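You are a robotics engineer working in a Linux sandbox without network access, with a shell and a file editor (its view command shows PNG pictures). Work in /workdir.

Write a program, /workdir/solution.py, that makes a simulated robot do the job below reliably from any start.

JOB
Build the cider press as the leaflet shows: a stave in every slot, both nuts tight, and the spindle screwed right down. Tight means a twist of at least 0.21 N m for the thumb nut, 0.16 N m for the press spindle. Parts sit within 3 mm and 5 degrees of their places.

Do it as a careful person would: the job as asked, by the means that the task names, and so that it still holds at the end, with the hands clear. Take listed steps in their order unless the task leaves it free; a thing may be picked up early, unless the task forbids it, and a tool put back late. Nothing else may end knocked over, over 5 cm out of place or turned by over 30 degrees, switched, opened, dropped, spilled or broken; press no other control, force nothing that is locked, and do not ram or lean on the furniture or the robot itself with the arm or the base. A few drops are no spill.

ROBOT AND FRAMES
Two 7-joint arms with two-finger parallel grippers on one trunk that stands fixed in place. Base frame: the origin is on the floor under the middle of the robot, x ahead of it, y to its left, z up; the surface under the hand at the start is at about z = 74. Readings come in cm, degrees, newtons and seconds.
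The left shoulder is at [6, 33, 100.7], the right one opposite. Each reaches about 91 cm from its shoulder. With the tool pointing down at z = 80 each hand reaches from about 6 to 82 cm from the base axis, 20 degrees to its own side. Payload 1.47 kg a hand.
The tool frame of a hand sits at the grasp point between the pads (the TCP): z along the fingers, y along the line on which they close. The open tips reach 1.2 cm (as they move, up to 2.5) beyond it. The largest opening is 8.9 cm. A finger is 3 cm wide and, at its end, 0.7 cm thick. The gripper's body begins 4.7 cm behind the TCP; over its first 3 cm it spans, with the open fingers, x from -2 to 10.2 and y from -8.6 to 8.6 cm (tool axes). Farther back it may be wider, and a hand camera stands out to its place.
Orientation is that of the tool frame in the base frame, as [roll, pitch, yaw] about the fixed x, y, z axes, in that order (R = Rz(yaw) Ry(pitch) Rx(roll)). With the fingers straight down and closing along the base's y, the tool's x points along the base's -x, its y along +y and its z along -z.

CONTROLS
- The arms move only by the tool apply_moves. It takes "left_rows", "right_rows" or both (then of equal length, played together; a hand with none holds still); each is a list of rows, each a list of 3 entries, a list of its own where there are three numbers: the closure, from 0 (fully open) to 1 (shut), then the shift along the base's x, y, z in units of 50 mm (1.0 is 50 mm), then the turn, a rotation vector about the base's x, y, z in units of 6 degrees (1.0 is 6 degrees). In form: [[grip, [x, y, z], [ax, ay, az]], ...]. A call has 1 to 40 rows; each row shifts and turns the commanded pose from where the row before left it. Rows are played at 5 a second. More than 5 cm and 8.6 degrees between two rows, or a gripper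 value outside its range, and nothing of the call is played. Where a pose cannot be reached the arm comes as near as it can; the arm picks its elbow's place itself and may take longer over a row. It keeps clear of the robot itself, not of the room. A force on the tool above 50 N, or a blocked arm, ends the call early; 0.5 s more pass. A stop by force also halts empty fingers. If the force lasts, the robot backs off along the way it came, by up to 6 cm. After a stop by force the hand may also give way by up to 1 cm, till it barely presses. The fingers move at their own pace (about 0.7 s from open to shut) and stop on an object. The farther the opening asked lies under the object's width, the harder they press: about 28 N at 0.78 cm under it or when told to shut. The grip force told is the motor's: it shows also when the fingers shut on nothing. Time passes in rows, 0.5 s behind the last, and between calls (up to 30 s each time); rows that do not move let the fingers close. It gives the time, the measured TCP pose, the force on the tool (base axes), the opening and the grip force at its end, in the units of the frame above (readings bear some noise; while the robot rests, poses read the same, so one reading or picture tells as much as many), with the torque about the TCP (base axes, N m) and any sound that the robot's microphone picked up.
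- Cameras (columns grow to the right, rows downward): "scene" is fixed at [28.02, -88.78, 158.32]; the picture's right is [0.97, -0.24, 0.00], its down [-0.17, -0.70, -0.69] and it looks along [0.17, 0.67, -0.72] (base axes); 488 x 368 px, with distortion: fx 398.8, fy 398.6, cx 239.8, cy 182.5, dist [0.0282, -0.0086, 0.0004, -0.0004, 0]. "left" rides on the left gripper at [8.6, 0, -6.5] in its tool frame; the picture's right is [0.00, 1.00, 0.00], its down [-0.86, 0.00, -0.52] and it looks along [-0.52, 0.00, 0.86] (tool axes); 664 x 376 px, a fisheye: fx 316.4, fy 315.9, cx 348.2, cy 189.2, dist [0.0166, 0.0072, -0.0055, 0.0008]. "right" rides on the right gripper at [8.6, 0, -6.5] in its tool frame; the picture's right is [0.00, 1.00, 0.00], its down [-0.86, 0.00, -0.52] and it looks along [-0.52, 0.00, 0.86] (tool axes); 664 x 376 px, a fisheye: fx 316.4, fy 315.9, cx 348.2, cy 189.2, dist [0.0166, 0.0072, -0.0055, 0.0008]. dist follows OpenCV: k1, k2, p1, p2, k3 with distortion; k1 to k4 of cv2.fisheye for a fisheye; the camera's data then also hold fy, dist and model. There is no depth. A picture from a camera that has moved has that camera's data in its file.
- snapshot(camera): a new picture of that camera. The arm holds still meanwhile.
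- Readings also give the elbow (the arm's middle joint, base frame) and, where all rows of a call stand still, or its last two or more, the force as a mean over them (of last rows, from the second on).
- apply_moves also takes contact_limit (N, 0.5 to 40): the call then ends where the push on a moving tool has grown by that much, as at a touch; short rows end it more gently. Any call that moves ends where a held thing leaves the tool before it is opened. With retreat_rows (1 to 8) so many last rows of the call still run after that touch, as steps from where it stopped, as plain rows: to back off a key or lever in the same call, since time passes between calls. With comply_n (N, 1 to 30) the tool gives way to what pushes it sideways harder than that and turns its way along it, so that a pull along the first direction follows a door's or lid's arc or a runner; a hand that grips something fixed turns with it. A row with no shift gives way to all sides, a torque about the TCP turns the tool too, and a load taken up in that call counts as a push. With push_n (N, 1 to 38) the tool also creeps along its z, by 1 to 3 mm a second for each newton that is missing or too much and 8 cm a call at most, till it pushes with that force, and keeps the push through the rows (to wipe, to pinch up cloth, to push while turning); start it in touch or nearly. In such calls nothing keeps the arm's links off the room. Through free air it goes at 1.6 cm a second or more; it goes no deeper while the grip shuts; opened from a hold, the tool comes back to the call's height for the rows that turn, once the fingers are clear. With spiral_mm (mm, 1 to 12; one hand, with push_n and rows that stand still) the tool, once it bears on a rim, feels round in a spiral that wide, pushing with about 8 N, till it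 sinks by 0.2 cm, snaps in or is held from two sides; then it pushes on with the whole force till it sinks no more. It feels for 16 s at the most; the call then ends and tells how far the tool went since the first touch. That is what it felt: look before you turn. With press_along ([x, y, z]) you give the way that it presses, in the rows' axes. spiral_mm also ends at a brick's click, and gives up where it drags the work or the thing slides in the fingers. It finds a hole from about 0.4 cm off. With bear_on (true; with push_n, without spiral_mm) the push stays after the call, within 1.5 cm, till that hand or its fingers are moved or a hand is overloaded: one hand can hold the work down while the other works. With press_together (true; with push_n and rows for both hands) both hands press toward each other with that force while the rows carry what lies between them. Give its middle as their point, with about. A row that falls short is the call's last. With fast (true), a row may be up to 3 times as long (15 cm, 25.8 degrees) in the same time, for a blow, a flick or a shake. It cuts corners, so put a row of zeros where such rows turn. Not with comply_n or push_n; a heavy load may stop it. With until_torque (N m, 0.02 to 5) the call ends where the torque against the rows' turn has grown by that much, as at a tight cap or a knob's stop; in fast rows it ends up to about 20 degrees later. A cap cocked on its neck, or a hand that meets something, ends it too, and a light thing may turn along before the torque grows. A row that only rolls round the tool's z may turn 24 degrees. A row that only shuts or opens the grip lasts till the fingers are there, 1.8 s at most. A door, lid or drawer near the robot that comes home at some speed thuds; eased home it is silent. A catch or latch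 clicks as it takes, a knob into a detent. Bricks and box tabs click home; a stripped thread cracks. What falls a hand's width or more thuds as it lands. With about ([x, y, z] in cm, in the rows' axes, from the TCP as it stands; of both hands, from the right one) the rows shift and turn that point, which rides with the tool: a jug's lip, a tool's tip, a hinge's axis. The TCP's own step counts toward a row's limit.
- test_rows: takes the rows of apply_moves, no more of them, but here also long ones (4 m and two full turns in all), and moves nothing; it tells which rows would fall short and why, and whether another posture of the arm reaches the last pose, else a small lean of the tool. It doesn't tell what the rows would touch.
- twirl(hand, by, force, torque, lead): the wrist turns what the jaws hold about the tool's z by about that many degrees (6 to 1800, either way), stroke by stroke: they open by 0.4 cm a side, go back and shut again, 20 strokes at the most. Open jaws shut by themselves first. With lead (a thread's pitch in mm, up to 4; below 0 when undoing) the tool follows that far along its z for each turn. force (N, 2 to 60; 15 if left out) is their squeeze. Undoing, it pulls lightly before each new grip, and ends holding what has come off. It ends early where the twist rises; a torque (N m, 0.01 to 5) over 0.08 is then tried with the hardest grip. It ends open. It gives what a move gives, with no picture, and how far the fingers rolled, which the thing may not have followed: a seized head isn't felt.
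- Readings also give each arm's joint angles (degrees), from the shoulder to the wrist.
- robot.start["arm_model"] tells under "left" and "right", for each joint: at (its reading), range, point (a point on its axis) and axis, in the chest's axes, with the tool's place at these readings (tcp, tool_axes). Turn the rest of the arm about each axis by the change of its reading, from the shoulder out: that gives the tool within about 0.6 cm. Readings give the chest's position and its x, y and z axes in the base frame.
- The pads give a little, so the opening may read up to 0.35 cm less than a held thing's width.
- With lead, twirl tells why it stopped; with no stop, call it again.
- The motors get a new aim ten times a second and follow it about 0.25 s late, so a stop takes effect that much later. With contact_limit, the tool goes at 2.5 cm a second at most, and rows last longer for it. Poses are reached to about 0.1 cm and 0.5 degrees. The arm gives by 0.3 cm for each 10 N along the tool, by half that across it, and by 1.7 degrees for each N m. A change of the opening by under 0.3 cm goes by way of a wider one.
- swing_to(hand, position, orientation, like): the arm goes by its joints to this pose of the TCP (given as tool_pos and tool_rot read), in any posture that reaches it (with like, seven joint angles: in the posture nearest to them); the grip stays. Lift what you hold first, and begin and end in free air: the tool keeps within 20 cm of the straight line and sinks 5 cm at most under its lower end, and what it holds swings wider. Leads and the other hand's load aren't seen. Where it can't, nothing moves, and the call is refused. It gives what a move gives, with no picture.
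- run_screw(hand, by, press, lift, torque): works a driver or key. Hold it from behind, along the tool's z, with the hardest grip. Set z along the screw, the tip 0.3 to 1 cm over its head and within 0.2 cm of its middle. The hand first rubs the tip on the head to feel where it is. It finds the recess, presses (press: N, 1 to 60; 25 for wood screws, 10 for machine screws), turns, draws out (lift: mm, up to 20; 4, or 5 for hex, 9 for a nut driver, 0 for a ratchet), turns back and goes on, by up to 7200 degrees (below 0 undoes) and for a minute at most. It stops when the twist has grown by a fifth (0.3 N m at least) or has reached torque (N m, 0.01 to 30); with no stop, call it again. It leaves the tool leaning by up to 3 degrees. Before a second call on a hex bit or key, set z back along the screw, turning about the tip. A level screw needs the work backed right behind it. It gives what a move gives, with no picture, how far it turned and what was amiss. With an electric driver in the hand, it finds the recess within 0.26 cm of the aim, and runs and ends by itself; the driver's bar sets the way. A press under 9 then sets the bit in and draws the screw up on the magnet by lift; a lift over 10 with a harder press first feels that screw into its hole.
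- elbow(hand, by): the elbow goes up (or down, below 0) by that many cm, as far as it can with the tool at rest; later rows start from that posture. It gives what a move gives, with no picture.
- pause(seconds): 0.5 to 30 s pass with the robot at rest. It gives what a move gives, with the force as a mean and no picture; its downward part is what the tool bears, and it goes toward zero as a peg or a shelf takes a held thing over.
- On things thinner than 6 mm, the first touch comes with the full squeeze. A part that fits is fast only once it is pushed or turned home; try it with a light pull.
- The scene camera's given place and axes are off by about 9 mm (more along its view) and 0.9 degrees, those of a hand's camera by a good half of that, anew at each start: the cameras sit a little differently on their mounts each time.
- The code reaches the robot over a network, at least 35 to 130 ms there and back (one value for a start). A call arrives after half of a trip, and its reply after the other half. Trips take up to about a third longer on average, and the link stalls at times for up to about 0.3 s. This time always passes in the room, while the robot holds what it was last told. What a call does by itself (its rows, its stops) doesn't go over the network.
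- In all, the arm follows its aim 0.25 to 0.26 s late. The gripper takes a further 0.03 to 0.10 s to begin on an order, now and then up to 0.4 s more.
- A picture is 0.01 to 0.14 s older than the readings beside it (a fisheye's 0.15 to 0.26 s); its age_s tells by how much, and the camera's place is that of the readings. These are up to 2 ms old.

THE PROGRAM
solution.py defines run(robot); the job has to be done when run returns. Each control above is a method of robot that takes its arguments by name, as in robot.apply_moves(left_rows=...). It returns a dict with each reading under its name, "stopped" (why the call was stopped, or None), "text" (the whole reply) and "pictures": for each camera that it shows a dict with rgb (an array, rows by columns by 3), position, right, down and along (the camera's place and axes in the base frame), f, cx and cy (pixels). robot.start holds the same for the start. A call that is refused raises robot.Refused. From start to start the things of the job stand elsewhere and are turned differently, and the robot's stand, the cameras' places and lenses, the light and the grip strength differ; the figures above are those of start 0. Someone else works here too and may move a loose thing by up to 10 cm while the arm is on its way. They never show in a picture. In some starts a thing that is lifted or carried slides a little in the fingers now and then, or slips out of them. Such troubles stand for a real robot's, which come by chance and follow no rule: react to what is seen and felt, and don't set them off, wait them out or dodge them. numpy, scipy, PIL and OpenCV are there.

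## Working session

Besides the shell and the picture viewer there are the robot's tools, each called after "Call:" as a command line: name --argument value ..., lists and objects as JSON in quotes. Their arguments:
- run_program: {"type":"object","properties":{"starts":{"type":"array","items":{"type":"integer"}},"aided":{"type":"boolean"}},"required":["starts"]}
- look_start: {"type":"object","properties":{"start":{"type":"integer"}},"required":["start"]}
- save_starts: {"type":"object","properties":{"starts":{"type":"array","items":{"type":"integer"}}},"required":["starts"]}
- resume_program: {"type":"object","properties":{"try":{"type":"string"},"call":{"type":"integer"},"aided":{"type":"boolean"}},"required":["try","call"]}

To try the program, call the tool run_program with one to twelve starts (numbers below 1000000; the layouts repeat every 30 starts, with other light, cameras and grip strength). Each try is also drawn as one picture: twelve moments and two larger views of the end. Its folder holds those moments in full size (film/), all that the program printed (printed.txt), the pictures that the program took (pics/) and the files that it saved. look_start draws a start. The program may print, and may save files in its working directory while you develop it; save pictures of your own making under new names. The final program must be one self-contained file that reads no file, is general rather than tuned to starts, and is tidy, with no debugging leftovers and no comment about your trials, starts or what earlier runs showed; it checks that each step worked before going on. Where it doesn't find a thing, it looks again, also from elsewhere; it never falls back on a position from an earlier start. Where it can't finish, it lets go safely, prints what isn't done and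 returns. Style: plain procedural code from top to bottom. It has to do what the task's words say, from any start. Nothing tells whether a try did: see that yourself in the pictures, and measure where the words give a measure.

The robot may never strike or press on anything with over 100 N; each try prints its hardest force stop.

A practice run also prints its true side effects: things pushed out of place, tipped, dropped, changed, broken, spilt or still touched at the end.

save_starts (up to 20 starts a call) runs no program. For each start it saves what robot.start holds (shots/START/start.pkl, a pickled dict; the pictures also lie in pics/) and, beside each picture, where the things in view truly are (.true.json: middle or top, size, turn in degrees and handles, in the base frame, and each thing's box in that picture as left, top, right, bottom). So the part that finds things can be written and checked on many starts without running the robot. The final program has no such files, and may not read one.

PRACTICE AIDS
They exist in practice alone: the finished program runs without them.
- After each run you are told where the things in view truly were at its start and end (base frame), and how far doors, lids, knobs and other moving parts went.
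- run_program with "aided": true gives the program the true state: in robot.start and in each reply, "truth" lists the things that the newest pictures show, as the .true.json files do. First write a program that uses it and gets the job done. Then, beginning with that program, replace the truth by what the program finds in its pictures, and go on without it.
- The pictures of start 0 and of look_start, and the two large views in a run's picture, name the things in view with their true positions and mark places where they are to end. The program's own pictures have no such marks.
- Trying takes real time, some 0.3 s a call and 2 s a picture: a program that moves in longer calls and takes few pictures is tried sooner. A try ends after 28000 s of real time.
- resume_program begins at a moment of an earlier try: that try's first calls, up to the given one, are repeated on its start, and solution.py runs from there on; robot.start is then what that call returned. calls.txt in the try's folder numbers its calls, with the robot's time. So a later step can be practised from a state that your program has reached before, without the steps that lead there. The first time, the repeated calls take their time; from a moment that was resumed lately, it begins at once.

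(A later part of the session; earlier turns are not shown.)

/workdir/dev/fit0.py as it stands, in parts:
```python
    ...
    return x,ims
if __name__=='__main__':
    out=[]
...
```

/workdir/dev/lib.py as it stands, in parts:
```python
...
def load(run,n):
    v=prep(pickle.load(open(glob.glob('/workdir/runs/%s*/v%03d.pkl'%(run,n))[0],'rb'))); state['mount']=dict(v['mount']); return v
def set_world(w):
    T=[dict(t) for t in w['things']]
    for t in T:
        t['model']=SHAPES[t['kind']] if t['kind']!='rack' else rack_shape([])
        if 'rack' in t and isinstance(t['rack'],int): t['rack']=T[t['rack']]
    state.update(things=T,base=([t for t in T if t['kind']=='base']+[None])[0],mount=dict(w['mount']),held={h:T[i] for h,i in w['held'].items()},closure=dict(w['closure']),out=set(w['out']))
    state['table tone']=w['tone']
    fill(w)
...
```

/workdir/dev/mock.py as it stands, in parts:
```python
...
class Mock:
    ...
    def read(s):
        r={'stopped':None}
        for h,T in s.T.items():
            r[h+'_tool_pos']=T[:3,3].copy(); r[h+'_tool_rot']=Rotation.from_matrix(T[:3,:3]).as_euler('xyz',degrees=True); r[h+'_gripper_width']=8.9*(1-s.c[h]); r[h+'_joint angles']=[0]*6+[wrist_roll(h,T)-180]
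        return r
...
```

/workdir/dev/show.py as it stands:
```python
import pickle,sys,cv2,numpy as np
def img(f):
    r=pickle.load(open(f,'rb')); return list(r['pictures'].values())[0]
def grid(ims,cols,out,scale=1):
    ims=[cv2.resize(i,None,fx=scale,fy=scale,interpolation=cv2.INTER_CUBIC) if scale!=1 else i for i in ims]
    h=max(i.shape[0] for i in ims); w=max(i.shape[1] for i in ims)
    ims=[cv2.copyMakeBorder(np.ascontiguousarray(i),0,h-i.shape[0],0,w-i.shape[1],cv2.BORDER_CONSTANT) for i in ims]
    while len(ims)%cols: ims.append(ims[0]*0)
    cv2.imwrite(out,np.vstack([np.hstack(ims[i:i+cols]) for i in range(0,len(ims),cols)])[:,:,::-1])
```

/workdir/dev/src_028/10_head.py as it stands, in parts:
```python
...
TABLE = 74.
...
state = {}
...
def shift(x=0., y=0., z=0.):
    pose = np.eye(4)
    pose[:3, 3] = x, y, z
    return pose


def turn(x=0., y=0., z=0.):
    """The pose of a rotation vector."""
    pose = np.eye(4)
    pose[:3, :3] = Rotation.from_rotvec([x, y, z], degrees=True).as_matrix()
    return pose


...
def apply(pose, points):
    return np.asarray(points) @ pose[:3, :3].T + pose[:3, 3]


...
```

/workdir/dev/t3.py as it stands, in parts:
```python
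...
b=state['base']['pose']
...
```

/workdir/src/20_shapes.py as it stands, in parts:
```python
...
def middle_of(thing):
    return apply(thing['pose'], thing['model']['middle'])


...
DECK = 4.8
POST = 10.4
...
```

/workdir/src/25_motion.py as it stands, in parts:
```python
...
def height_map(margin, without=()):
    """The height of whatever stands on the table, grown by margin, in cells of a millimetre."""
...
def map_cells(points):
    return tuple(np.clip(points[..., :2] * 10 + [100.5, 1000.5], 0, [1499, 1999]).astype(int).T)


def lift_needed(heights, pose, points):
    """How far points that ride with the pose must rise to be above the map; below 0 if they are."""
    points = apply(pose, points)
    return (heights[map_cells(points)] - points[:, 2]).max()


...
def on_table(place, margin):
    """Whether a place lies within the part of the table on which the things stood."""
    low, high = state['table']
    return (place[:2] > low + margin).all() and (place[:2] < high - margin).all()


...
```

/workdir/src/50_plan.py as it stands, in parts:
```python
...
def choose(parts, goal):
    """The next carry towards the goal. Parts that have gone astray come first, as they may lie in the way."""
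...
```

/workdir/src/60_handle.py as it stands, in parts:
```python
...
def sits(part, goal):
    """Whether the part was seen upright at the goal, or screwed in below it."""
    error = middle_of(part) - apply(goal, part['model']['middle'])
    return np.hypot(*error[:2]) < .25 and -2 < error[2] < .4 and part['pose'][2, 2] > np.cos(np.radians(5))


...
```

```bash
cd /workdir; cat src/60_handle.py src/90_run.py src/05_dev.txt
```

```text
# ---------------------------------------------------------------- keeping track of parts

def sight(part, views, half=3., least=0.):
    """Finds a standing part again near where it was, a stave by its rack; gives how far it has moved, or None.

    A move of less than least is taken for an error of measuring.
    """
    thing = part.get('rack', part)
    staves = [other for other in state['things'] if other.get('rack') is thing]
    model = rack_shape([stave['at'] for stave in staves]) if staves else part['model']
    before = thing['pose']
    pose = find(model, views, before[:2, 3], (half, half), own=[thing, *staves], expected=before)
    if pose is None:
        return None
    period, yaw = thing['model']['period'], rotvec(inv(before) @ pose)[2]
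    pose = pose @ turn(z=-period * round(yaw / period) if period else -yaw)
    corners = model['edges'][:, 0]
    moved = np.linalg.norm(apply(pose, corners) - apply(before, corners), axis=1).max()
    dev_note('sight', thing['kind'], round(moved, 2), dev_six(pose))  # DEV
    if moved >= least:
        thing['pose'] = pose
        for stave in staves:
            stave['pose'] = pose @ shift(*stave['at'], 1.)
    return moved


def known_besides(part):
    return [thing for thing in state['things'] if thing is not part and thing['kind'] not in ('arm base', 'leaflet')]


def locate(part, views, centre, half):
    """Finds a part in the pictures, however it lies; True if it is there."""
    if 'rack' in part:
        sight(part, views, half)
    model, known = part['model'], known_besides(part)
    poses = hunt(model, views, known, centre, half)
    poses += [pose @ upside_down(model) for pose in poses] + [part['pose'], part['origin']]
    poses = [fit(model, pose, views, [.5, .5, .5, 5, 5, 5], reaches=(3, 2.5, 1.5, 1.5))[0] for pose in poses]
    pose = max(poses, key=lambda pose: (edge_hits(model, pose, views, known) - .45).sum() * (30 + pose[2, 2]))
    dev_note('   evidence', [(round((edge_hits(model, f, views, known) - .45).sum()), round(f[2, 2], 1)) for f in poses])  # DEV
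    dev_note('locate', part['kind'], round(support(model, pose, views, known), 2), apply(pose, model['middle']), 'tilt', round(np.degrees(np.arccos(np.clip(pose[2, 2], -1, 1))), 1))  # DEV
    dev_truth(part, pose)  # DEV
    if support(model, pose, views, known) < .52:
        return False
    part['pose'] = shift(z=max(TABLE - apply(pose, model['edges'][:, 0])[:, 2].min(), 0)) @ pose
    part.pop('rack', None)
    return True


def review(views, place):
    """Loose parts near the place count as missing if the pictures do not show them where they were."""
    for part in state['things']:
        if (part['kind'] in PARTS and part['status'] in ('standing', 'astray') and 'rack' not in part
                and np.hypot(*(middle_of(part) - place)[:2]) < 15):
            hits = edge_hits(part['model'], part['pose'], views, known_besides(part))
            dev_note('review', part['kind'], round(len(hits) / len(part['model']['edges']), 1), round(hits.mean(), 2))  # DEV
            if len(hits) > len(part['model']['edges']) and hits.mean() < .3:
                part.update(status='missing', origin=part['pose'])


def look_round(part, place):
    """Looks for a part from all round a place, and then from round the part if that lies farther off."""
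    for _ in range(2):
        hand = min(HANDS, key=lambda hand: np.linalg.norm(place - shoulder(hand)) - 10 * (hand in state['out']))
        views = views_round(hand, np.minimum(place, [np.inf, np.inf, TABLE + 7]), 26)
        if len(views) < 2 or not locate(part, views, place, 20.):
            return False
        review(views, place)
        place, before = middle_of(part), place
        if np.hypot(*(place - before)[:2]) < 10:
            break
    return True


def search(part):
    """Looks for a missing part where it was last, then where it came from, then on the whole table."""
    for hand in state['out']:
        rise(hand, 5.)
    found = look_round(part, middle_of(part)) or look_round(part, part['origin'][:3, 3])
    for turn_number in range(2):
        found = found or (locate(part, overview(turn_number), state['base']['pose'][:3, 3], 60.)
                          and look_round(part, middle_of(part)))
    if not found:
        raise Trouble('the %s is nowhere to be seen' % part['kind'])
    part['status'] = 'astray'


def fit_height(hand, model, pose, offsets, yaws=(0,)):
    """Measures in a new picture where along the vertical a part is; gives its pose and how well that is borne out."""
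    views = [look(hand)]
    pose = best_of(model, [shift(z=z) @ pose @ turn(z=yaw) for z in offsets for yaw in yaws], views)
    freedom = [.03, .03, .2, 0, 0, 5 * (len(yaws) > 1)]
    return fit(model, pose, views, freedom, axes=shift(*pose[:3, 3]), reaches=(2.5, 1.5, 1.5))


def sits(part, goal):
    """Whether the part was seen upright at the goal, or screwed in below it."""
    error = middle_of(part) - apply(goal, part['model']['middle'])
    return np.hypot(*error[:2]) < .25 and -2 < error[2] < .4 and part['pose'][2, 2] > np.cos(np.radians(5))


# ---------------------------------------------------------------- handling parts

TOUCH = 4.


def grasp(choice):
    """Comes down on the chosen part and grips it. A standing part is checked in a picture on the way and below."""
    hand, part, width = choice['hand'], choice['part'], choice['width']
    standing = part['status'] == 'standing'
    part.update(status='missing', origin=part['pose'])
    use(hand)
    set_fingers(hand, width + choice['gap'])
    travel(hand, shift(z=HOVER) @ part['pose'] @ choice['turned'] @ choice['tool'])
    moved = sight(part, [look(hand)]) if standing else 0
    if moved is not None and moved < .5:
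        tool = part['pose'] @ choice['turned'] @ choice['tool']
        if (move(hand, [shift(z=1.) @ tool], step=.5, contact_limit=TOUCH)
                or move(hand, [tool], step=.3, rest=3, contact_limit=TOUCH)):
            raise Mishap('the fingers touched something on their way down to the %s' % part['kind'])
        moved = sight(part, [look(hand)], least=.5) if standing else 0
    if moved is None or moved >= .5:
        part['status'] = 'missing' if moved is None else 'standing'
        raise Mishap('the %s is not where it was' % part['kind'])
    # The pads centre the part and set it square, so only errors in their own plane remain.
    error = inv(tool_pose(hand)) @ tool
    dev_note('grip error', dev_six(error))  # DEV
    part['grip'] = nudge(np.r_[error[:3, 3], rotvec(error)] * [1, 0, 1, 0, 1, 0]) @ inv(choice['tool'])
    set_fingers(hand, 0)
    dev_note('gripped', opening(hand), state['now'][hand + '_gripper_force'], state['now'][hand + '_force'])  # DEV
    if not -.4 < opening(hand) - width < .3:
        set_fingers(hand, width + choice['gap'])
        raise Mishap('the fingers did not close on the %s as expected' % part['kind'])
    if standing and part['kind'] == 'hoop':
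        # Pads that shut on its wall swing it a little.
        pose = fit(part['model'], part['pose'], [look(hand)], flat_freedom(part['model']))[0]
        before = part['grip']  # DEV
        part['grip'] = shift(*(inv(tool_pose(hand)) @ pose - part['grip'])[:3, 3]) @ part['grip']
        dev_note('swung', (part['grip'] - before)[:3, 3])  # DEV
    part.pop('rack', None)
    state['held'][hand] = part


def ease_down(hand, target, point):
    """Comes down to the target in guarded steps, till point (tool frame) lies true or something is touched."""
    height = (tool_pose(hand) - target)[2, 3]
    for left in [height] * bool(height > 1.5) + [left for left in (1., .4) if left < height] + [0] * 3:
        aim = shift(z=left) @ target
        stopped = move(hand, [aim], step=.5 if left > .5 else .2, contact_limit=TOUCH)
        error = apply(tool_pose(hand), point) - apply(aim, point)
        if stopped or (left == 0 and np.hypot(*error[:2]) < .06):
            break
    dev_note('   ease', round(left, 1), error, rotvec(tool_pose(hand) @ inv(aim)))  # DEV


def depth_left(part, goal):
    return (part['pose'] - goal)[2, 3]


def slide_in(hand, part, goal, lead):
    """Lowers the held part onto its seat, feeling for the way in where it catches; True once it is there."""
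    enough = min(.6 * lead, 1.1) or 1.2
    for _ in range(4):
        rise(hand, -depth_left(part, goal) - .5, step=.13, contact_limit=TOUCH)
        caught = depth_left(part, goal)
        dev_note('slide', round(caught, 2), state['now'][hand + '_force'], state['now'][hand + '_torque'])  # DEV
        if caught < enough:
            return True
        if part['kind'] == 'stave':
            rise(hand, -caught, step=.1, contact_limit=2 * TOUCH)
        elif lead and part['kind'] in ('beam', 'nut', 'spindle'):
            feel('apply_moves', hand, push_n=8, spiral_mm=3, press_along=[0, 0, -1])
        dev_note('pushed', round(depth_left(part, goal), 2), state['now'][hand + '_force'], state['now']['stopped'])  # DEV
        if depth_left(part, goal) > caught - .25:
            break
    move(hand, [], rest=3)
    pose, borne = fit_height(hand, part['model'], part['pose'], np.arange(-1.5, .1, .07))
    dev_note('slid', round((pose - part['pose'])[2, 3], 2), round(borne, 2))  # DEV
    return borne > .5 and (pose - goal)[2, 3] < .25


def let_go(hand):
    del state['held'][hand]
    set_fingers(hand, opening(hand) + NARROW_GAP)
    rise(hand, 3., rest=3)


def insert(hand, goal, lead):
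    """Brings the held part over the goal, lines it up and slides it in."""
    part = state['held'][hand]
    travel(hand, shift(z=lead + 1.5) @ goal @ inv(part['grip']))
    for aside in 0, .15, -.15, .3, -.3:
        ease_down(hand, shift(z=lead + .7) @ goal @ shift(aside) @ inv(part['grip']), part['grip'][:3, 3])
        if slide_in(hand, part, goal, lead):
            return
        rise(hand, lead + 1.2 - depth_left(part, goal), step=.5, rest=3)
    raise Mishap('the %s does not go into its place' % part['kind'])


def put(hand, goal, lead):
    """Puts the held part at the goal, lets go and checks it in a picture."""
    part = state['held'][hand]
    way = (goal - part['pose'])[:3, 3]
    if part['kind'] == 'hoop' and (np.abs(way) < [.6, .6, .15]).all():
        # It is on the staves already, and lifting it might draw one of them out.
        move(hand, [shift(*way[:2]) @ tool_pose(hand)], step=.1, rest=3, contact_limit=TOUCH)
    else:
        insert(hand, goal, lead)
    let_go(hand)
    model, reaches = IN_PRESS[part['kind']], (6, 4, 2.5, 1.5) if part['kind'] == 'hoop' else (3, 2, 1.5)
    pose, borne = fit(model, goal, [look(hand)], flat_freedom(model, .3, 2), reaches=reaches)
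    dev_note('check', part['kind'], round(borne, 2), dev_six(inv(goal) @ pose))  # DEV
    part['pose'] = pose
    if borne > .4 and sits(part, goal):
        part['status'] = 'standing'


def set_down(hand):
    """Puts what the hand holds on a free place of the table."""
    call('pause', seconds=1.)
    use(hand)
    part = state['held'][hand]
    grip, maps = (opening(hand), inv(part['grip']), 0), surroundings([part])
    for goals in filter(None, free_poses(part)):
        cost, goal = best_pose(hand, goals, grip, NARROW_GAP, maps, 3.)
        if cost < np.inf:
            return put(hand, goal, 0.)
    raise Trouble('there is no free place for the %s' % part['kind'])


def carry(choice):
    """Takes the chosen part to the chosen goal; a grip that fails is remembered."""
    part = choice['part']
    dev_note('PLAN', part['kind'], choice['hand'], round(choice['cost'], 1), choice['width'], choice['gap'], 'lead', choice['lead'], 'leans', [round(np.degrees(np.arccos(np.clip(-(p @ choice['tool'])[2, 2], -1, 1)))) for p in (part['pose'] @ choice['turned'], choice['goal'])], dev_six(choice['goal']))  # DEV
    part.setdefault('failed', []).append(part['pose'] @ choice['turned'] @ choice['tool'])
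    grasp(choice)
    put(choice['hand'], choice['goal'], choice['lead'])
    part['failed'].pop()


# ---------------------------------------------------------------- screwing

def screw(part, tight, pitch, torque):
    """Turns a nut or the spindle down, a turn at a time, till it bears the torque at the height tight."""
    kind, model = part['kind'], IN_PRESS[part['kind']]
    grip, maps = top_grips(kind)[0], surroundings([part])
    starts = {hand: best_pose(hand, alike(kind, part['pose']), grip, WIDE_GAP, maps, 3.) for hand in HANDS}
    hand = min(HANDS, key=lambda hand: starts[hand][0] + .4 * (hand not in state['out']))
    use(hand)
    set_fingers(hand, grip[0] + WIDE_GAP)
    travel(hand, shift(z=3.) @ starts[hand][1] @ grip[1])
    part.update(status='missing', origin=part['pose'], pose=shift(*part['pose'][:3, 3]))
    stopped = None
    for _ in range(16):
        pose, borne = fit_height(hand, model, part['pose'], np.arange(-.6, .5, .07), range(0, model['period'] or 1, 6))
        dev_note('screw', kind, round(borne, 2), round(pose[2, 3] - tight, 2), dev_six(pose))  # DEV
        if borne < .35:
            raise Mishap('the %s is not seen on its thread' % kind)
        part['pose'] = pose
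        if stopped and 'torque' in stopped and abs(pose[2, 3] - tight) < .2:
            rise(hand, 3.)
            return
        # A stop short of the end is a thread that jams: it is eased by half a turn.
        by = -180 if stopped and pose[2, 3] > tight + .2 else 360
        tool = best_pose(hand, alike(kind, pose), grip, WIDE_GAP, maps, 0.)[1] @ grip[1]
        move(hand, [tool], step=.5, contact_limit=TOUCH)
        move(hand, [tool], rest=1)
        stopped = feel('twirl', hand, by=by, lead=np.sign(by) * pitch * 10, torque=torque)['stopped']
        dev_note('twirl', by, stopped, dev_six(inv(tool) @ tool_pose(hand)), state['now'][hand + '_joint angles'][6])  # DEV
        set_fingers(hand, grip[0] + WIDE_GAP)
    raise Trouble('the %s does not come tight' % kind)


# ---------------------------------------------------------------- the job

def install(kind, goal, thread=None):
    """Brings a part of this kind to the goal, and screws it down if it has a thread. Mishaps are put right."""
    loose = [thing for thing in state['things'] if thing['kind'] == kind and thing['status'] != 'installed']
    for _ in range(24):
        missing = [thing for thing in state['things'] if thing['status'] == 'missing']
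        placed = [part for part in loose if sits(part, goal)]
        try:
            if state['held']:
                set_down(*state['held'])
            elif missing:
                search(missing[0])
            elif not placed:
                carry(choose(loose, goal))
            else:
                if thread:
                    screw(placed[0], *thread)
                placed[0]['status'] = 'installed'
                return placed[0]
        except Mishap as mishap:
            print('Trying again, as %s.' % mishap)
            dev_note('MISHAP', mishap)  # DEV
    raise Trouble('the %s is not in its place after many tries' % kind)


def build(undone):
    """The leaflet's steps in their order; each is struck off the list once it is done."""
    base = state['base']['pose']
    plate = install('plate', base @ shift(z=DECK))
    undone.remove('plate')
    install('spacer', plate['pose'] @ shift(z=1.43))
    undone.remove('spacer')
    install('thrust block', plate['pose'] @ shift(z=4.45))
    undone.remove('thrust block')
    slots = [base @ turn(z=30 * k) @ shift(6, 0, 3) @ turn(z=90) for k in range(12)]
    for slot in sorted(slots, key=lambda slot: -slot[0, 3]):
        install('stave', slot)
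    undone.remove('staves')
    install('hoop', base @ shift(z=11.55))
    undone.remove('hoop')
    install('beam', base @ shift(z=15) @ turn(z=90))
    undone.remove('beam')
    for side in 1, -1:
        install('nut', base @ shift(0, side * POST, 18), (TABLE + 17.2, .125, .3))
    undone.remove('nuts')
    install('spindle', base @ shift(z=SPINDLE_START), (TABLE + 12.72, .4, .24))
    undone.remove('spindle')


def clear_away():
    """Lets go of whatever is still held, on the table if that can be reached, and takes the hands aside."""
    for hand in list(state['held']):
        with contextlib.suppress(Trouble):
            set_down(hand)
        if state['held'].pop(hand, None):
            rise(hand, TABLE - tool_pose(hand)[2, 3], step=.5, contact_limit=TOUCH)
            set_fingers(hand, opening(hand) + NARROW_GAP)
    for hand in list(state['out']):
        with contextlib.suppress(Trouble):
            park(hand)


def run(robot):
    state.clear()
    state.update(robot=robot, now=dict(robot.start), things=[], base=None, held={}, aim={}, out=set(HANDS),
                 closure=dict.fromkeys(HANDS, 0.), mount=dict.fromkeys(HANDS, CAMERA_MOUNT),
                 table=(np.zeros(2), np.zeros(2)), random=np.random.default_rng(0))
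    for hand in HANDS:
        add_thing('arm base', shift(*shoulder(hand)[:2], TABLE))
    undone = ['plate', 'spacer', 'thrust block', 'staves', 'hoop', 'beam', 'nuts', 'spindle']
    try:
        survey()
        pickle.dump(dev_world(), open('world.pkl', 'wb'))  # DEV
        build(undone)
        print('The press is built.')
        dev_side_view()  # DEV
    except Trouble as trouble:
        print('Stopping, as %s. Not done: %s.' % (trouble, ', '.join(undone)))
        dev_note('TROUBLE', trouble)  # DEV
    clear_away()

import pickle, os
np.set_printoptions(precision=2, suppress=True, linewidth=250, legacy='1.25')
_views = []
def dev_note(*words):
    with open('log.txt', 'a') as f:
        print('[%d %.0fs]' % (state.get('calls', 0), state['now'].get('time_s', 0)), *words, file=f)
def dev_six(pose):
    return np.r_[pose[:3, 3], rotvec(pose)]
def dev_world():
    def plain(t):
        return {k: ([i for i, o in enumerate(state['things']) if o is v][0]) if k == 'rack' else v for k, v in t.items() if k != 'model'}
    return dict(things=[plain(t) for t in state['things']], mount=dict(state['mount']), tone=state.get('table tone'),
                held={h: [i for i, o in enumerate(state['things']) if o is p][0] for h, p in state['held'].items()},
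                closure=dict(state['closure']), out=set(state['out']), table=state['table'])
def dev_keep(view):
    _views.append(1)
    pickle.dump(dict(view, mount=dict(state['mount']), world=dev_world(), truth=state['now'].get('truth')), open('v%03d.pkl' % len(_views), 'wb'))
    dev_note('picture', len(_views))
def dev_truth(part, expected):
    T = [t for t in state['now'].get('truth') or [] if part['kind'].split()[0] in t['name']]
    if T:
        m = apply(expected, [0, 0, {'thrust block': 1.6}.get(part['kind'], part['model']['edges'][:, 0, 2].max() / 2)])
        t = min(T, key=lambda t: np.linalg.norm(np.array(t['centre']) - m))
        dev_note('   truth', part['kind'], t['centre'], 'off', (np.array(t['centre']) - m), 'tilt', t.get('tilt'))
def dev_side_view():
    hand = list(state['out'])[0]
    set_fingers(hand, 0)
    centre = apply(state['base']['pose'], [0, 0, 12.5])
    heights, points = height_map(2.), np.concatenate(hand_points(0))
    for distance, pitch in itertools.product((18, 21, 24), (38, 30)):
        tool = pointing_down(0, pitch)
        tool = shift(*(centre - apply(tool @ CAMERA_MOUNT, [0, -.25 * distance, distance]))) @ tool
        dev_note('side', distance, pitch, spare_reach(hand, tool), lift_needed(heights, tool, points), wrist_roll(hand, tool))
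        if spare_reach(hand, tool) > 1 and lift_needed(heights, tool, points) < 0 and 15 < wrist_roll(hand, tool) < 345:
            with contextlib.suppress(Mishap):
                travel(hand, tool)
                look(hand)
            break
```

```bash
cd /workdir; cat dev/lib.py dev/sub.py dev/gave.py dev/cases.py dev/t6.py dev/drop3.py dev/with.py dev/build.py; ls runs | tail -30
```

```text
import sys,glob,pickle,time
import numpy as np
from scipy.optimize import least_squares
np.set_printoptions(precision=2,suppress=True,linewidth=200)
for f in sorted(glob.glob('/workdir/src/*.py')): exec(compile(open(f).read(),f,'exec'))
def dev_note(*a): print(*a)
def dev_keep(v): pass
np.set_printoptions(legacy='1.25')
sys.path.insert(0,'/workdir/dev')
from show import grid
NOM=shift(8.6,0,-6.5)@turn(z=90)@turn(x=-31.13)
def prep(v):
    v['tone']=(16*np.sqrt(v['rgb'].astype(np.float32)+4)).astype(np.float32); return v
def old(f):
    r=pickle.load(open('/workdir/runs/'+f+'.pkl','rb')); h,p=list(r['pictures'].items())[0]
    t=shift(*r[h+'_tool_pos']); t[:3,:3]=Rotation.from_euler('xyz',r[h+'_tool_rot'],degrees=True).as_matrix()
    return prep(dict(p,hand=h,tool=t,width=r[h+'_gripper_width']))
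def mount0():
    mr,br,ml,bl=pickle.load(open('/workdir/dev/cal2.pkl','rb')); mr=[-.38,-.19,-.49,-.01,-.22,.3]; state['mount']={'left':NOM@nudge(ml),'right':NOM@nudge(mr)}
def draw(v,model,pose,size=150,sc=3):
    P,px,n,off,seen=match_edges(v,model,pose,2); uv=project(v,apply(pose,P))
    c=project(v,apply(pose,model['middle'])) if not len(uv) else uv.mean(0); h=size//2
    m=np.clip(c,[h,h],[664-h,376-h]).astype(int)-h
    im=v['rgb'].copy(); im[clear_pixels(v)<.5]=im[clear_pixels(v)<.5]*.6+[0,0,70]
    im=cv2.resize(im[m[1]:m[1]+size,m[0]:m[0]+size],None,fx=sc,fy=sc,interpolation=cv2.INTER_CUBIC)
    for p,o,s in zip((uv-m+.5)*sc-.5,off,seen): cv2.circle(im,tuple(np.round(p).astype(int)),1,(0,0,255) if s and abs(o)<1 else (255,0,255),-1)
    return im
def six(T): return np.r_[T[:3,3],rotvec(T)]
def load(run,n):
    v=prep(pickle.load(open(glob.glob('/workdir/runs/%s*/v%03d.pkl'%(run,n))[0],'rb'))); state['mount']=dict(v['mount']); return v
def set_world(w):
    T=[dict(t) for t in w['things']]
    for t in T:
        t['model']=SHAPES[t['kind']] if t['kind']!='rack' else rack_shape([])
        if 'rack' in t and isinstance(t['rack'],int): t['rack']=T[t['rack']]
    state.update(things=T,base=([t for t in T if t['kind']=='base']+[None])[0],mount=dict(w['mount']),held={h:T[i] for h,i in w['held'].items()},closure=dict(w['closure']),out=set(w['out']))
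    state['table tone']=w['tone']
    fill(w)
def loadw(run,n):
    v=load(run,n); set_world(v['world']); return v
def fill(w):
    for t in state['things']: t.setdefault('status', 'installed' if 'home' in t else 'standing')
    P = np.concatenate([apply(t['pose'], t['model']['edges'][:, 0])[:, :2] for t in state['things'] if t['kind'] not in ('arm base', 'leaflet', 'stave')])
    state['table'] = w.get('table') or (P.min(0), P.max(0)); state['random'] = np.random.default_rng(0)
def dev_truth(*a): pass
def dev_six(T): return six(T)
def sub(f,a,b):
    f='/workdir/src/'+f; s=open(f).read(); assert s.count(a)==1,(f,a,s.count(a)); open(f,'w').write(s.replace(a,b))
def between(f,a,b,new):
    f='/workdir/src/'+f; s=open(f).read(); assert s.count(a)==1,(f,a,s.count(a)); i=s.index(a); j=s.index(b,i); open(f,'w').write(s[:i]+new+s[j:])
exec(open('/workdir/dev/lib.py').read())
import re
def dev_note(*a): pass
ims=[]; cases=[]
for d in sorted(glob.glob('/workdir/runs/%s_start*'%sys.argv[1])):
    run=d.split('/')[-1]; pics=[]
    for l in open(d+'/log.txt'):
        m=re.search(r'picture (\d+)',l)
        if m: pics.append(int(m.group(1)))
        if '] locate' in l: last=l; lp=list(pics[-5:])
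        if 'GAVE' in l or 'TROUBLE' in l:
            c=np.array([float(x) for x in last.split('[')[2].split(']')[0].split()])
            for n in lp[0],lp[2]:
                v=load(run,n); p=project(v,c); h=130
                m=np.clip(p,[h,h],[664-h,376-h]).astype(int)-h
                im=v['rgb'][m[1]:m[1]+2*h,m[0]:m[0]+2*h].copy(); im=np.clip(255*(im/255)**.7,0,255).astype(np.uint8)
                cv2.circle(im,tuple((p-m).astype(int)),3,(0,255,255),1)
                cv2.putText(im,'%s %s'%(run[9:],last.split()[3]),(3,14),0,.5,(255,255,255),1); ims.append(im)
            cases.append((run,last.split('locate ')[1].split(' 0.')[0],lp,c))
grid(ims,6,'/tmp/gave.png'); pickle.dump(cases,open('/tmp/cases.pkl','wb'))
exec(open('/workdir/dev/lib.py').read())
def dev_note(*a): pass
out=[]
for run,kind,lp,c in pickle.load(open('/tmp/cases.pkl','rb')):
    V=[load(run,n) for n in lp]; v=loadw(run,lp[-1])
    part=[t for t in state['things'] if t['kind']==kind and t['status']=='missing'][0]
    ok=locate(part,V,c,6.)
    print(run,kind,ok,middle_of(part),c)
    out.append((run,kind,lp[-1],[i for i,t in enumerate(state['things']) if t is part][0],part['pose']))
pickle.dump(out,open('/workdir/dev/stuck%s.pkl'%sys.argv[1],'wb'))
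exec(open('/workdir/dev/lib.py').read())
import re
run,kind,seed=sys.argv[1],sys.argv[2],int(sys.argv[3])
L=open('/workdir/runs/%s/log.txt'%run).read(); L=L[L.index('PLAN '+kind):]
loadw(run,int(re.search(r'picture (\d+)',L).group(1)))
b=state['base']['pose']
G={'plate':shift(z=DECK),'spacer':shift(z=6.2),'thrust block':shift(z=9.2),'hoop':shift(z=11.55),'beam':turn(z=90)@shift(z=15),'nut':shift(0,POST,18),'spindle':shift(z=14.25),'stave':shift(6,0,3)@turn(z=90)}
rng=np.random.default_rng(seed)
part=[t for t in state['things'] if t['kind']==kind and t['status']!='installed'][0]
for a in sys.argv[4:]:
    R=turn(x=float(a))
    for k in range(500):
        p=turn(z=rng.uniform(0,360))@R@shift(*-part['model']['middle']); p=shift(rng.uniform(40,80),rng.uniform(-45,45),TABLE-apply(p,part['model']['edges'][:,0])[:,2].min())@p
        if with_room(part,[p],.7): break
    part.update(pose=p,status='astray'); out=[]; t0=time.time(); st=middle_of(part)
    for k in range(5):
        try: c=choose([part],b@G[kind])
        except Trouble as e: out.append('NONE'); break
        out.append('%s w%.1f %s->tilt%d'%(c['hand'][0],c['width'],[round(np.degrees(np.arccos(np.clip(-(p@c['tool'])[2,2],-1,1)))) for p in (part['pose']@c['turned'],c['goal'])],np.degrees(np.arccos(np.clip(c['goal'][2,2],-1,1)))))
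        part['pose']=c['goal']
        if sits(part,b@G[kind]): out.append('IN'); break
    print('  ',st,round(angle_of(R)),' | '.join(out),'%.0fs'%(time.time()-t0))
_travel, _install, _locate = travel, install, locate
_log = []
def travel(hand, target):
    part = state['held'].get(hand)
    if part and not part.get('dropped'):
        part['dropped'] = True
        if _rng.random() < CHANCE.get(part['kind'], CHANCE['*']):
            dev_drop(hand, route(hand, target), _rng.uniform(*SPAN), 2.7)
            set_fingers(hand, 0)
    _travel(hand, target)
def install(kind, goal, thread=None):
    if kind in SKIP: return dict(pose=goal)
    try:
        return _install(kind, goal, thread if SCREW else None)
    except Trouble as e:
        dev_note('GAVE UP', e); print('GAVE UP', e)
        for t in state['things']:
            if t['status'] in ('missing', 'astray'): t['status'] = 'installed'
        return dict(pose=goal)
_run = run
def run(robot):
    global _rng
    _rng = np.random.default_rng(int(abs(sum(robot.start['left_joint angles']) * 10 + sum(robot.start['right_force']) * 1000)))
    _run(robot)
def dev_side_view(): pass
SKIP = (); SCREW = True; SPAN = (.05, .9)
import sys,subprocess
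subprocess.run(['python3','/workdir/dev/build.py'])
s=open('/workdir/solution.py').read()+'\n\n'+open('/workdir/dev/harness.py').read()+'\n\n'+open(sys.argv[1]).read()
for a in sys.argv[2:]: s+='\n'+a+'\n'
open('/workdir/solution.py','w').write(s); compile(s,'s','exec')
import glob,sys,re
final=len(sys.argv)>1 and sys.argv[1]=='final'
parts=[open(f).read() for f in sorted(glob.glob('/workdir/src/*.py'))]
if not final: parts.insert(1,open('/workdir/src/05_dev.txt').read())
s=''.join(parts)
if final: s=''.join(l for l in s.splitlines(True) if '# DEV' not in l)
else: s=s.replace("    state['now'].update(reply)\n","    state['now'].update(reply)\n    state['calls'] = state.get('calls', 0) + 1\n")
open('/workdir/solution.py','w').write(s); compile(s,'s','exec'); print(len(s.splitlines()),'lines')
025_start142
025_start148
026_start140
027_start11
027_start22
027_start8
028_start153
028_start154
028_start156
028_start158
028_start159
028_start162
028_start163
028_start164
028_start165
028_start166
028_start170
028_start172
029_start180
029_start181
029_start182
029_start198
029_start199
029_start201
029_start203
029_start204
029_start205
029_start206
029_start207
029_start209
```

```bash
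cd /workdir; cat dev/mock.py dev/hunt_test.py dev/harness.py; python3 -c "
import pickle
for c in pickle.load(open('dev/stuck029.pkl','rb')): print(c[:4], c[4][:3,3].round(1), c[4][2,2].round(2))"; du -sh runs; df -h /workdir | tail -1
```

```text
exec(open('/workdir/dev/lib.py').read())
class Mock:
    Refused=KeyError
    def __init__(s): s.T={h:shift(26,50*HANDS[h],112)@pointing_down(130*HANDS[h]) for h in HANDS}; s.c=dict.fromkeys(HANDS,1.); s.worst=99; s.u=[999,0]; s.paths=[]; s.rows=0
    def read(s):
        r={'stopped':None}
        for h,T in s.T.items():
            r[h+'_tool_pos']=T[:3,3].copy(); r[h+'_tool_rot']=Rotation.from_matrix(T[:3,:3]).as_euler('xyz',degrees=True); r[h+'_gripper_width']=8.9*(1-s.c[h]); r[h+'_joint angles']=[0]*6+[wrist_roll(h,T)-180]
        return r
    def apply_moves(s,**k):
        for h in HANDS:
            for c,p,w in k.get(h+'_rows',[]):
                T=s.T[h]; s.c[h]=c; N=turn(*(6*np.array(w)))@T; N[:3,3]=T[:3,3]+5*np.array(p); s.T[h]=N; s.rows+=1
                s.worst=min(s.worst,spare_reach(h,N)); u=wrist_roll(h,N); s.u=[min(s.u[0],u),max(s.u[1],u)]
                if h in state['held']: s.paths[-1].append((N@state['held'][h]['grip'])[:3,3])
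        return s.read()
    def swing_to(s,**k): return s.read()
def goals(b):
    G=[('plate',shift(z=DECK)),('spacer',shift(z=6.2)),('thrust block',shift(z=9.2))]
    S=[turn(z=30*k)@shift(6,0,3)@turn(z=90) for k in range(12)]
    G+=[('stave',p) for p in sorted(S,key=lambda p:-(b@p)[0,3])]
    G+=[('hoop',shift(z=11.55)),('beam',turn(z=90)@shift(z=15)),('nut',shift(0,POST,18)),('nut',shift(0,-POST,18)),('spindle',shift(z=14.2))]
    return [(k,b@p) for k,p in G]
ims=[]
for f in sys.argv[1:]:
    set_world(pickle.load(open(f+'/world.pkl','rb'))); m=Mock(); state.update(robot=m,now=m.read(),out=set(),aim={})
    b=state['base']['pose']; out=[]; t0=time.time(); H=height_map(0.)
    for kind,g in goals(b):
      for rep in range(3):
        parts=[t for t in state['things'] if t['kind']==kind and t['status']!='installed']
        try: p=choose(parts,g)
        except Trouble: p=None
        if p is None: out.append(kind+':NONE'); parts[0].update(pose=g,status='installed'); break
        h,part=p['hand'],p['part']; err=''
        try:
            use(h); set_fingers(h,p['width']+p['gap']); tool=part['pose']@p['turned']@p['tool']
            travel(h,shift(z=HOVER)@tool); move(h,[tool]); set_fingers(h,p['width']); part['grip']=inv(p['tool']); state['held'][h]=part; m.paths.append([])
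            travel(h,shift(z=p['lead']+1.5)@p['goal']@p['tool'])
        except Trouble as e: err='!'+str(e)
        move(h,[p['goal']@p['tool']]); state['held'].clear(); part.update(pose=p['goal']); rise(h,4)
        pitch=np.degrees(np.arcsin(-p['tool'][2,0]))
        out.append('%s:%s%d/%.1f%s'%(kind[:2],h[0],round(pitch),p['cost'],err))
        if sits(part,g): part['status']='installed'; break
    print(f,' '.join(out),'reach',round(m.worst,1),np.round(m.u),round(time.time()-t0),'s',m.rows//5,'s rows')
    im=np.dstack([np.where(H>TABLE,200-6*(H-TABLE),255).clip(0,255)]*3).astype(np.uint8)
    lo,hi=state['table']; cv2.rectangle(im,tuple((lo[::-1]*10+[1000,100]).astype(int).tolist()),tuple((hi[::-1]*10+[1000,100]).astype(int).tolist()),(0,0,0),1)
    for P in m.paths:
        for a,c in zip(P,P[1:]):
            k=np.clip((c[2]-76)/12,0,1); cv2.line(im,tuple((a[1::-1]*10+[1000,100]).astype(int).tolist()),tuple((c[1::-1]*10+[1000,100]).astype(int).tolist()),(int(255*k),int(200*(1-k)),0),3)
    ims.append(im[330:1030,350:1600][::-1,::-1])
grid(ims,2,'view/a.png',.6)
exec(open('/workdir/dev/lib.py').read())
import re
for run in sys.argv[1:]:
    folder=glob.glob('runs/%s*'%run)[0]; pics=[]; calls=[]
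    log=open(folder+'/log.txt').read().splitlines()
    D=pickle.load(open(folder+'/drops.pkl','rb')); L=[l for l in log if '] locate' in l]
    for d,l in zip(D,L):
        loadw(run,d['views'][0]); V=[load(run,n) for n in d['views']]
        part=state['things'][d['index']]; t0=time.time(); part['origin']=part['pose']
        if run=='023' and 6<D.index(d)<14 and part['kind']=='thrust block': continue
        ok=locate(part,V,d['centre'],20. if len(V)<8 else 60.)
        print('      was',l[l.rindex('['):],ok,'%.1fs'%(time.time()-t0))
# appended to the dev build: python3 dev/with.py dev/xxx.py
def dev_resume(robot, path):
    w = pickle.load(open(path, 'rb')); w = w.get('world', w)
    T = [dict(t) for t in w['things']]
    for t in T:
        t['model'] = SHAPES[t['kind']] if t['kind'] != 'rack' else rack_shape([])
        if 'rack' in t and isinstance(t['rack'], int): t['rack'] = T[t['rack']]
    state.clear()
    state.update(robot=robot, now=dict(robot.start), aim={}, things=T, base=[t for t in T if t['kind'] == 'base'][0], mount=dict(w['mount']),
                 held={h: T[i] for h, i in w['held'].items()}, closure=dict(w['closure']), out=set(w['out']))
    state['table tone'] = w['tone']
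    fill(w)
    call('pause', seconds=.5)
def dev_goals():
    b = state['base']['pose']
    G = {'plate': shift(z=DECK), 'spacer': shift(z=6.2), 'thrust block': shift(z=9.2), 'hoop': shift(z=11.55), 'beam': turn(z=90) @ shift(z=15), 'nut': shift(0, POST, 18), 'spindle': shift(z=14.2)}
    G = {k: b @ p for k, p in G.items()}
    G['stave'] = [b @ turn(z=30 * k) @ shift(6, 0, 3) @ turn(z=90) for k in range(12)]
    return G
def dev_drop(hand, poses, fraction, step):
    """moves along the route and opens the fingers on the way"""
    if poses[0][2, 3] > tool_pose(hand)[2, 3] + .3: move(hand, poses[:1], step=2.)
    rows, last = [], state['aim'].pop(hand, tool_pose(hand))
    for pose in poses[1:-1]:
        way, angle = (pose - last)[:3, 3], rotvec(pose @ inv(last))
        count = int(max(np.linalg.norm(way) / step, np.linalg.norm(angle) / 8.2)) + 1
        rows += [[state['closure'][hand], list(way / count / 5), list(angle / count / 6)]] * count
        last = pose
    n = int(np.clip(len(rows) * fraction, 1, 35)); c = float(np.clip(1 - (opening(hand) + 1.5) / 8.9, 0, 1))
    rows = rows[:n] + [[c, r[1], r[2]] for r in rows[n:n + 3]] + [[c, [0, 0, 0], [0, 0, 0]]] * 2
    state['closure'][hand] = c
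    call('apply_moves', **{hand + '_rows': rows})
    dev_note('DEV DROP at', dev_six(tool_pose(hand)), n, len(rows))
def fill(w):
    for t in state['things']: t.setdefault('status', 'installed' if 'home' in t else 'standing')
    P = np.concatenate([apply(t['pose'], t['model']['edges'][:, 0])[:, :2] for t in state['things'] if t['kind'] not in ('arm base', 'leaflet', 'stave')])
    state['table'] = w.get('table') or (P.min(0), P.max(0)); state['random'] = np.random.default_rng(0)
('029_start180', 'nut', 50, 12) [54.9 -4.2 88.1] 0.66
('029_start180', 'spindle', 62, 9) [ 71.7 -18.9  74.4] 0.33
('029_start198', 'spindle', 117, 9) [ 48.3 -47.8  74.5] 0.33
('029_start199', 'spacer', 28, 10) [52.5  1.6 77.1] -1.0
('029_start199', 'spindle', 105, 9) [70.2 -3.6 74.1] 0.93
('029_start201', 'nut', 92, 13) [45.4 18.1 75.6] -1.0
('029_start203', 'spindle', 122, 9) [ 65.6 -33.7  74.5] 0.33
('029_start205', 'beam', 52, 6) [57.3  6.3 76.5] -0.32
('029_start205', 'spindle', 112, 9) [53.3 -4.9 88.2] 1.0
('029_start206', 'spindle', 99, 9) [ 61.4 -16.7  74.5] 0.33
('029_start207', 'beam', 44, 6) [51.4 20.1 74.1] 1.0
('029_start207', 'nut', 58, 13) [47.3 17.4 74.4] 0.93
('029_start209', 'nut', 93, 12) [68.3  9.1 74.4] 0.89
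5.2G	runs
/dev/vda        252G  6.8G   75G   9% /
```

```bash
cd /workdir; python3 dev/gave.py 029
```

```text
(no output)
```

View /tmp/gave.png

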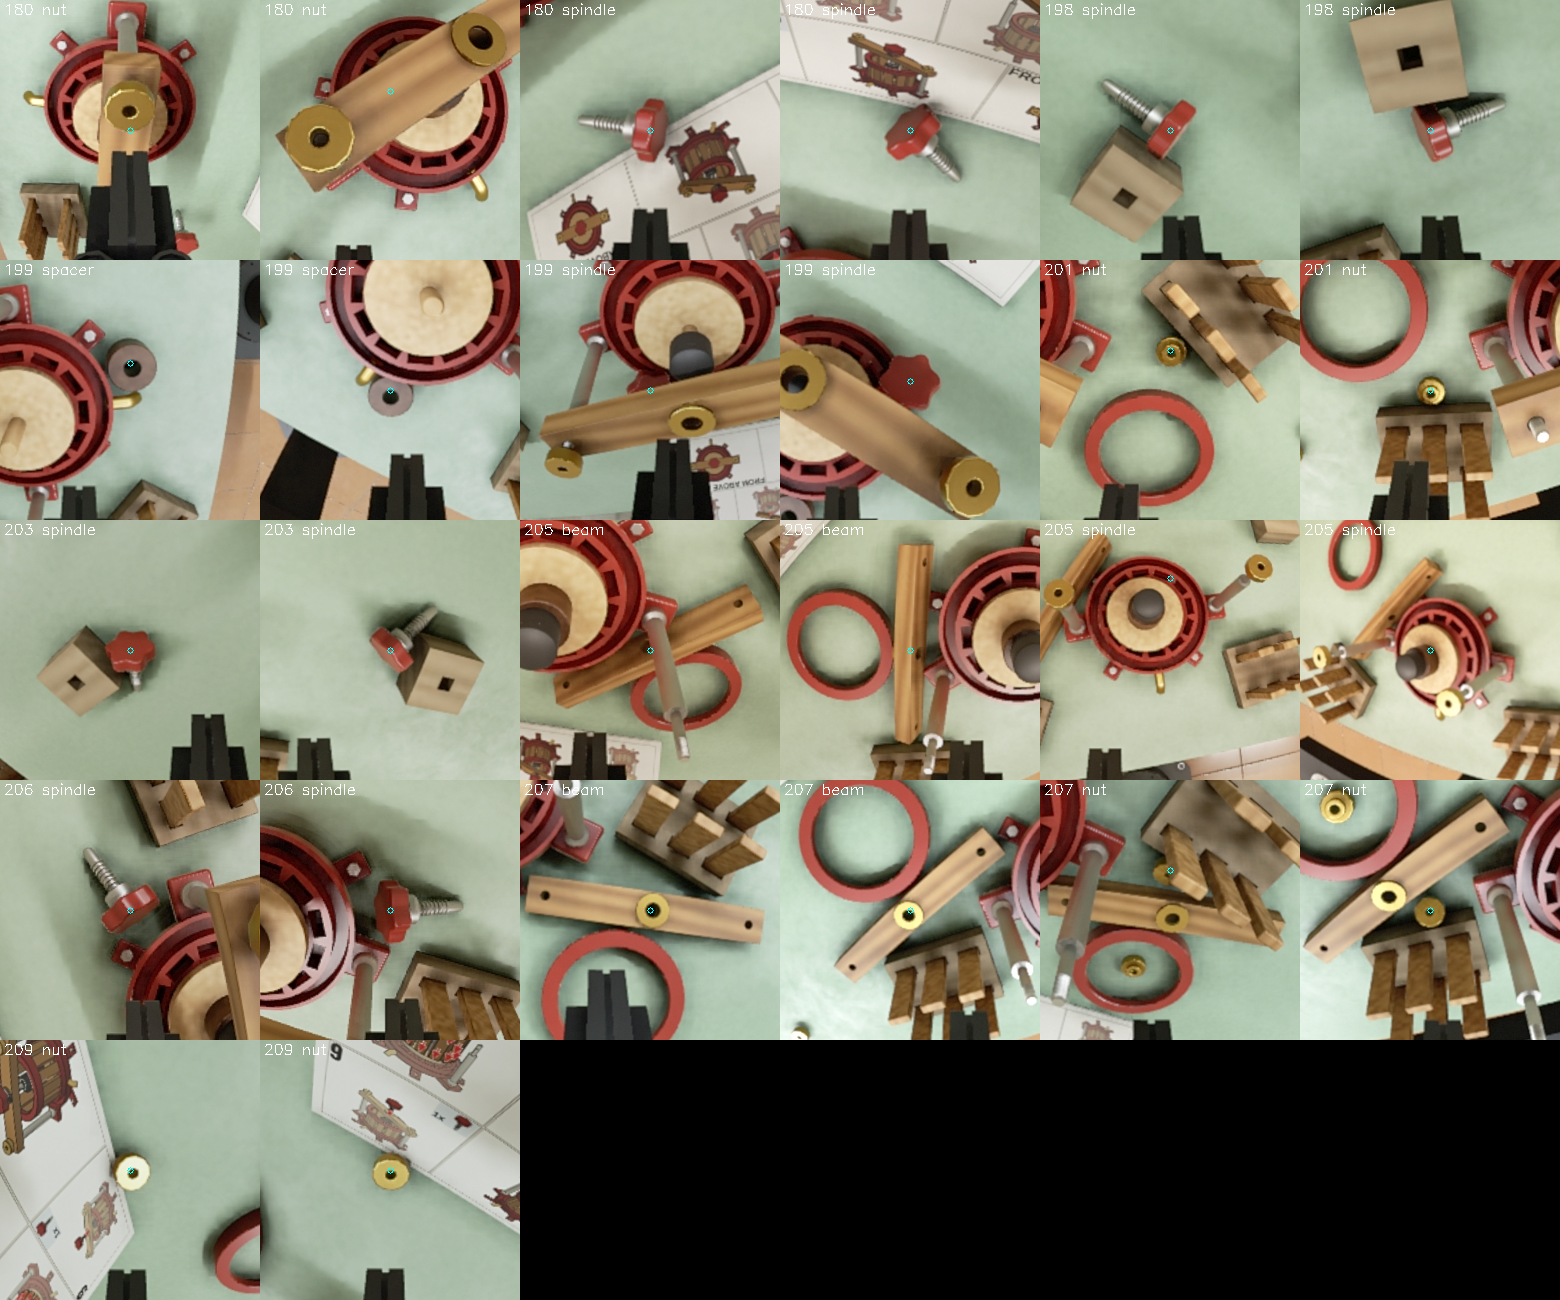

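```bash
cd /workdir; cat dev/t3.py; cat > dev/t7.py <<'E'
# parts that have rolled against an obstacle: how often is there no plan?
exec(open('/workdir/dev/lib.py').read())
def dev_note(*a): pass
seed=int(sys.argv[1]); kinds=sys.argv[3:]; N=int(sys.argv[2])
W=sorted(glob.glob('/workdir/runs/02[89]_start*/world.pkl'))
def goals(b):
    G=[('plate',shift(z=DECK)),('spacer',shift(z=6.2)),('thrust block',shift(z=9.2))]
    S=[turn(z=30*k)@shift(6,0,3)@turn(z=90) for k in range(12)]
    G+=[('stave',p) for p in sorted(S,key=lambda p:-(b@p)[0,3])]
    G+=[('hoop',shift(z=11.55)),('beam',turn(z=90)@shift(z=15)),('nut',shift(0,POST,18)),('nut',shift(0,-POST,18)),('spindle',shift(z=14.25))]
    return [(k,b@p) for k,p in G]
TILTS={'plate':[0,0,180-58],'spacer':[0,90],'thrust block':[0,90,180],'stave':['flat','flat','edge'],'nut':[0,180,90],'spindle':[70.7],'beam':[0,90]}
def make(kind,rng):
    set_world(pickle.load(open(W[rng.integers(len(W))],'rb'))); state['out']={'left'}
    G=goals(state['base']['pose']); i=rng.choice([i for i,g in enumerate(G) if g[0]==kind])
    for k,g in G[:i]:
        L=[t for t in state['things'] if t['kind']==k and t['status']!='installed']; t=L[rng.integers(len(L))]; t.update(pose=g,status='installed'); t.pop('rack',None)
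    L=[t for t in state['things'] if t['kind']==kind and t['status']!='installed']; part=L[rng.integers(len(L))]; part.pop('rack',None)
    a=TILTS[kind][rng.integers(len(TILTS[kind]))]
    R=turn(x=90) if a=='flat' else turn(y=90) if a=='edge' else turn(x=a)
    things=[t for t in state['things'] if t is not part]
    heights=height_map(0.,[part]); pts=np.concatenate(part['model']['clouds']); home=middle_of(part); b=state['base']['pose'][:3,3]
    while True:
        p=turn(z=rng.uniform(0,360))@R@shift(*-part['model']['middle']); t=rng.uniform(); c=home*t+b*(1-t)+rng.normal(size=3)*4
        p=shift(c[0],c[1],TABLE-apply(p,part['model']['edges'][:,0])[:,2].min())@p
        if lift_needed(heights,p,pts)>.4: continue
        d=turn(z=rng.uniform(0,360))[:3,0]*.1
        for k in range(120):
            q=shift(*d)@p
            if lift_needed(heights,q,pts)>.4: break
            p=q
        else: continue
        if on_table(p[:3,3],-3): break
    part.update(pose=p,status='astray'); return part,G[i][1],a
if __name__=='__main__':
  for kind in kinds:
    rng=np.random.default_rng(seed); res=[]; t0=time.time(); ims=[]
    for n in range(N):
        part,g,a=make(kind,rng); out=[]; p0=part['pose']
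        for k in range(5):
            try: c=choose([part],g)
            except Trouble: out.append('NONE'); break
            out.append('%s w%.1f'%(c['hand'][0],c['width'])); part['pose']=c['goal']
            if sits(part,g): out.append('IN'); break
        res.append(out[-1]=='IN')
        if out[-1]!='IN':
            part['pose']=p0; H=height_map(0.); i,j=map_cells(middle_of(part)); im=np.dstack([np.where(H>TABLE,200-7*(H-TABLE),255).clip(0,255)]*3).astype(np.uint8)
            im[H!=height_map(0.,[part])]=(255,0,0); im=np.pad(im,((150,150),(150,150),(0,0)))[i:i+300,j:j+300][::-1,::-1].copy()
            cv2.putText(im,'%d %s %s %s'%(n,a,middle_of(part)[:2].round(),len(out)),(3,14),0,.5,(0,0,255),1); ims.append(im)
    print(kind,sum(res),'of',N,[i for i,r in enumerate(res) if not r],'%.0fs'%(time.time()-t0),flush=True)
    if ims: grid(ims,5,'/tmp/t7_%s.png'%kind[:5])
E
(timeout 560 python3 dev/t7.py 1 20 stave spindle > /tmp/a.txt 2>&1 &) ; timeout 560 python3 dev/t7.py 1 14 nut spacer 'thrust block'; cat /tmp/a.txt
```

```text
exec(open('/workdir/dev/lib.py').read())
set_world(pickle.load(open('runs/024_start101/world.pkl','rb'))); state['out']={'left'}
b=state['base']['pose']
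G={'plate':shift(z=DECK),'spacer':shift(z=6.2),'thrust block':shift(z=9.2),'hoop':shift(z=11.55),'beam':turn(z=90)@shift(z=15),'nut':shift(0,POST,18),'spindle':shift(z=14.2),'stave':shift(6,0,3)@turn(z=90)}
rng=np.random.default_rng(int(sys.argv[1]))
for kind,rots in (('beam',[turn(x=180),turn(x=90)]),('thrust block',[turn(x=180),turn(x=142),turn(x=90)]),('spindle',[turn(x=180),turn(x=-71)]),('nut',[turn(x=90)]),('spacer',[turn(x=90)])):
    print(kind,len(all_grips(kind)))
    part=[t for t in state['things'] if t['kind']==kind][0]; keep=part['pose']
    for R in rots*2:
        for k in range(500):
            p=turn(z=rng.uniform(0,360))@R@shift(*-part['model']['middle']); p=shift(rng.uniform(40,75),rng.uniform(-40,45),TABLE-apply(p,part['model']['edges'][:,0])[:,2].min())@p
            if with_room(part,[p],.7): break
        part.update(pose=p,status='astray'); out=[]; t0=time.time(); st=middle_of(part)
        for k in range(5):
            try: c=choose([part],b@G[kind])
            except Trouble as e: out.append('NONE'); break
            out.append('%s w%.1f %s->tilt%d'%(c['hand'][0],c['width'],[round(np.degrees(np.arccos(np.clip(-(p@c['tool'])[2,2],-1,1)))) for p in (part['pose']@c['turned'],c['goal'])],np.degrees(np.arccos(np.clip(c['goal'][2,2],-1,1)))))
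            part['pose']=c['goal']
            if sits(part,b@G[kind]): out.append('IN'); break
        print('  ',st,round(angle_of(R)),' | '.join(out),'%.0fs'%(time.time()-t0))
    part.update(pose=keep,status='standing')
import resource; print('peak MB',resource.getrusage(resource.RUSAGE_SELF).ru_maxrss/1024)
nut 9 of 14 [1, 4, 7, 10, 13] 253s
spacer 11 of 14 [0, 10, 13] 78s
thrust block 12 of 14 [5, 6] 106s
stave 15 of 20 [6, 7, 10, 14, 18] 99s
spindle 14 of 20 [0, 3, 4, 12, 16, 17] 34s
```

```bash
cd /workdir; python3 -c "
from PIL import Image
L=[Image.open('/tmp/t7_%s.png'%k) for k in ('stave','nut','space','thrus','spind')]
W=max(i.width for i in L); o=Image.new('RGB',(W,sum(i.height for i in L)),'white'); y=0
for i in L: o.paste(i,(0,y)); y+=i.height
o.resize((o.width*4//5,o.height*4//5)).save('/tmp/t7.png')"
```

```text
(no output)
```

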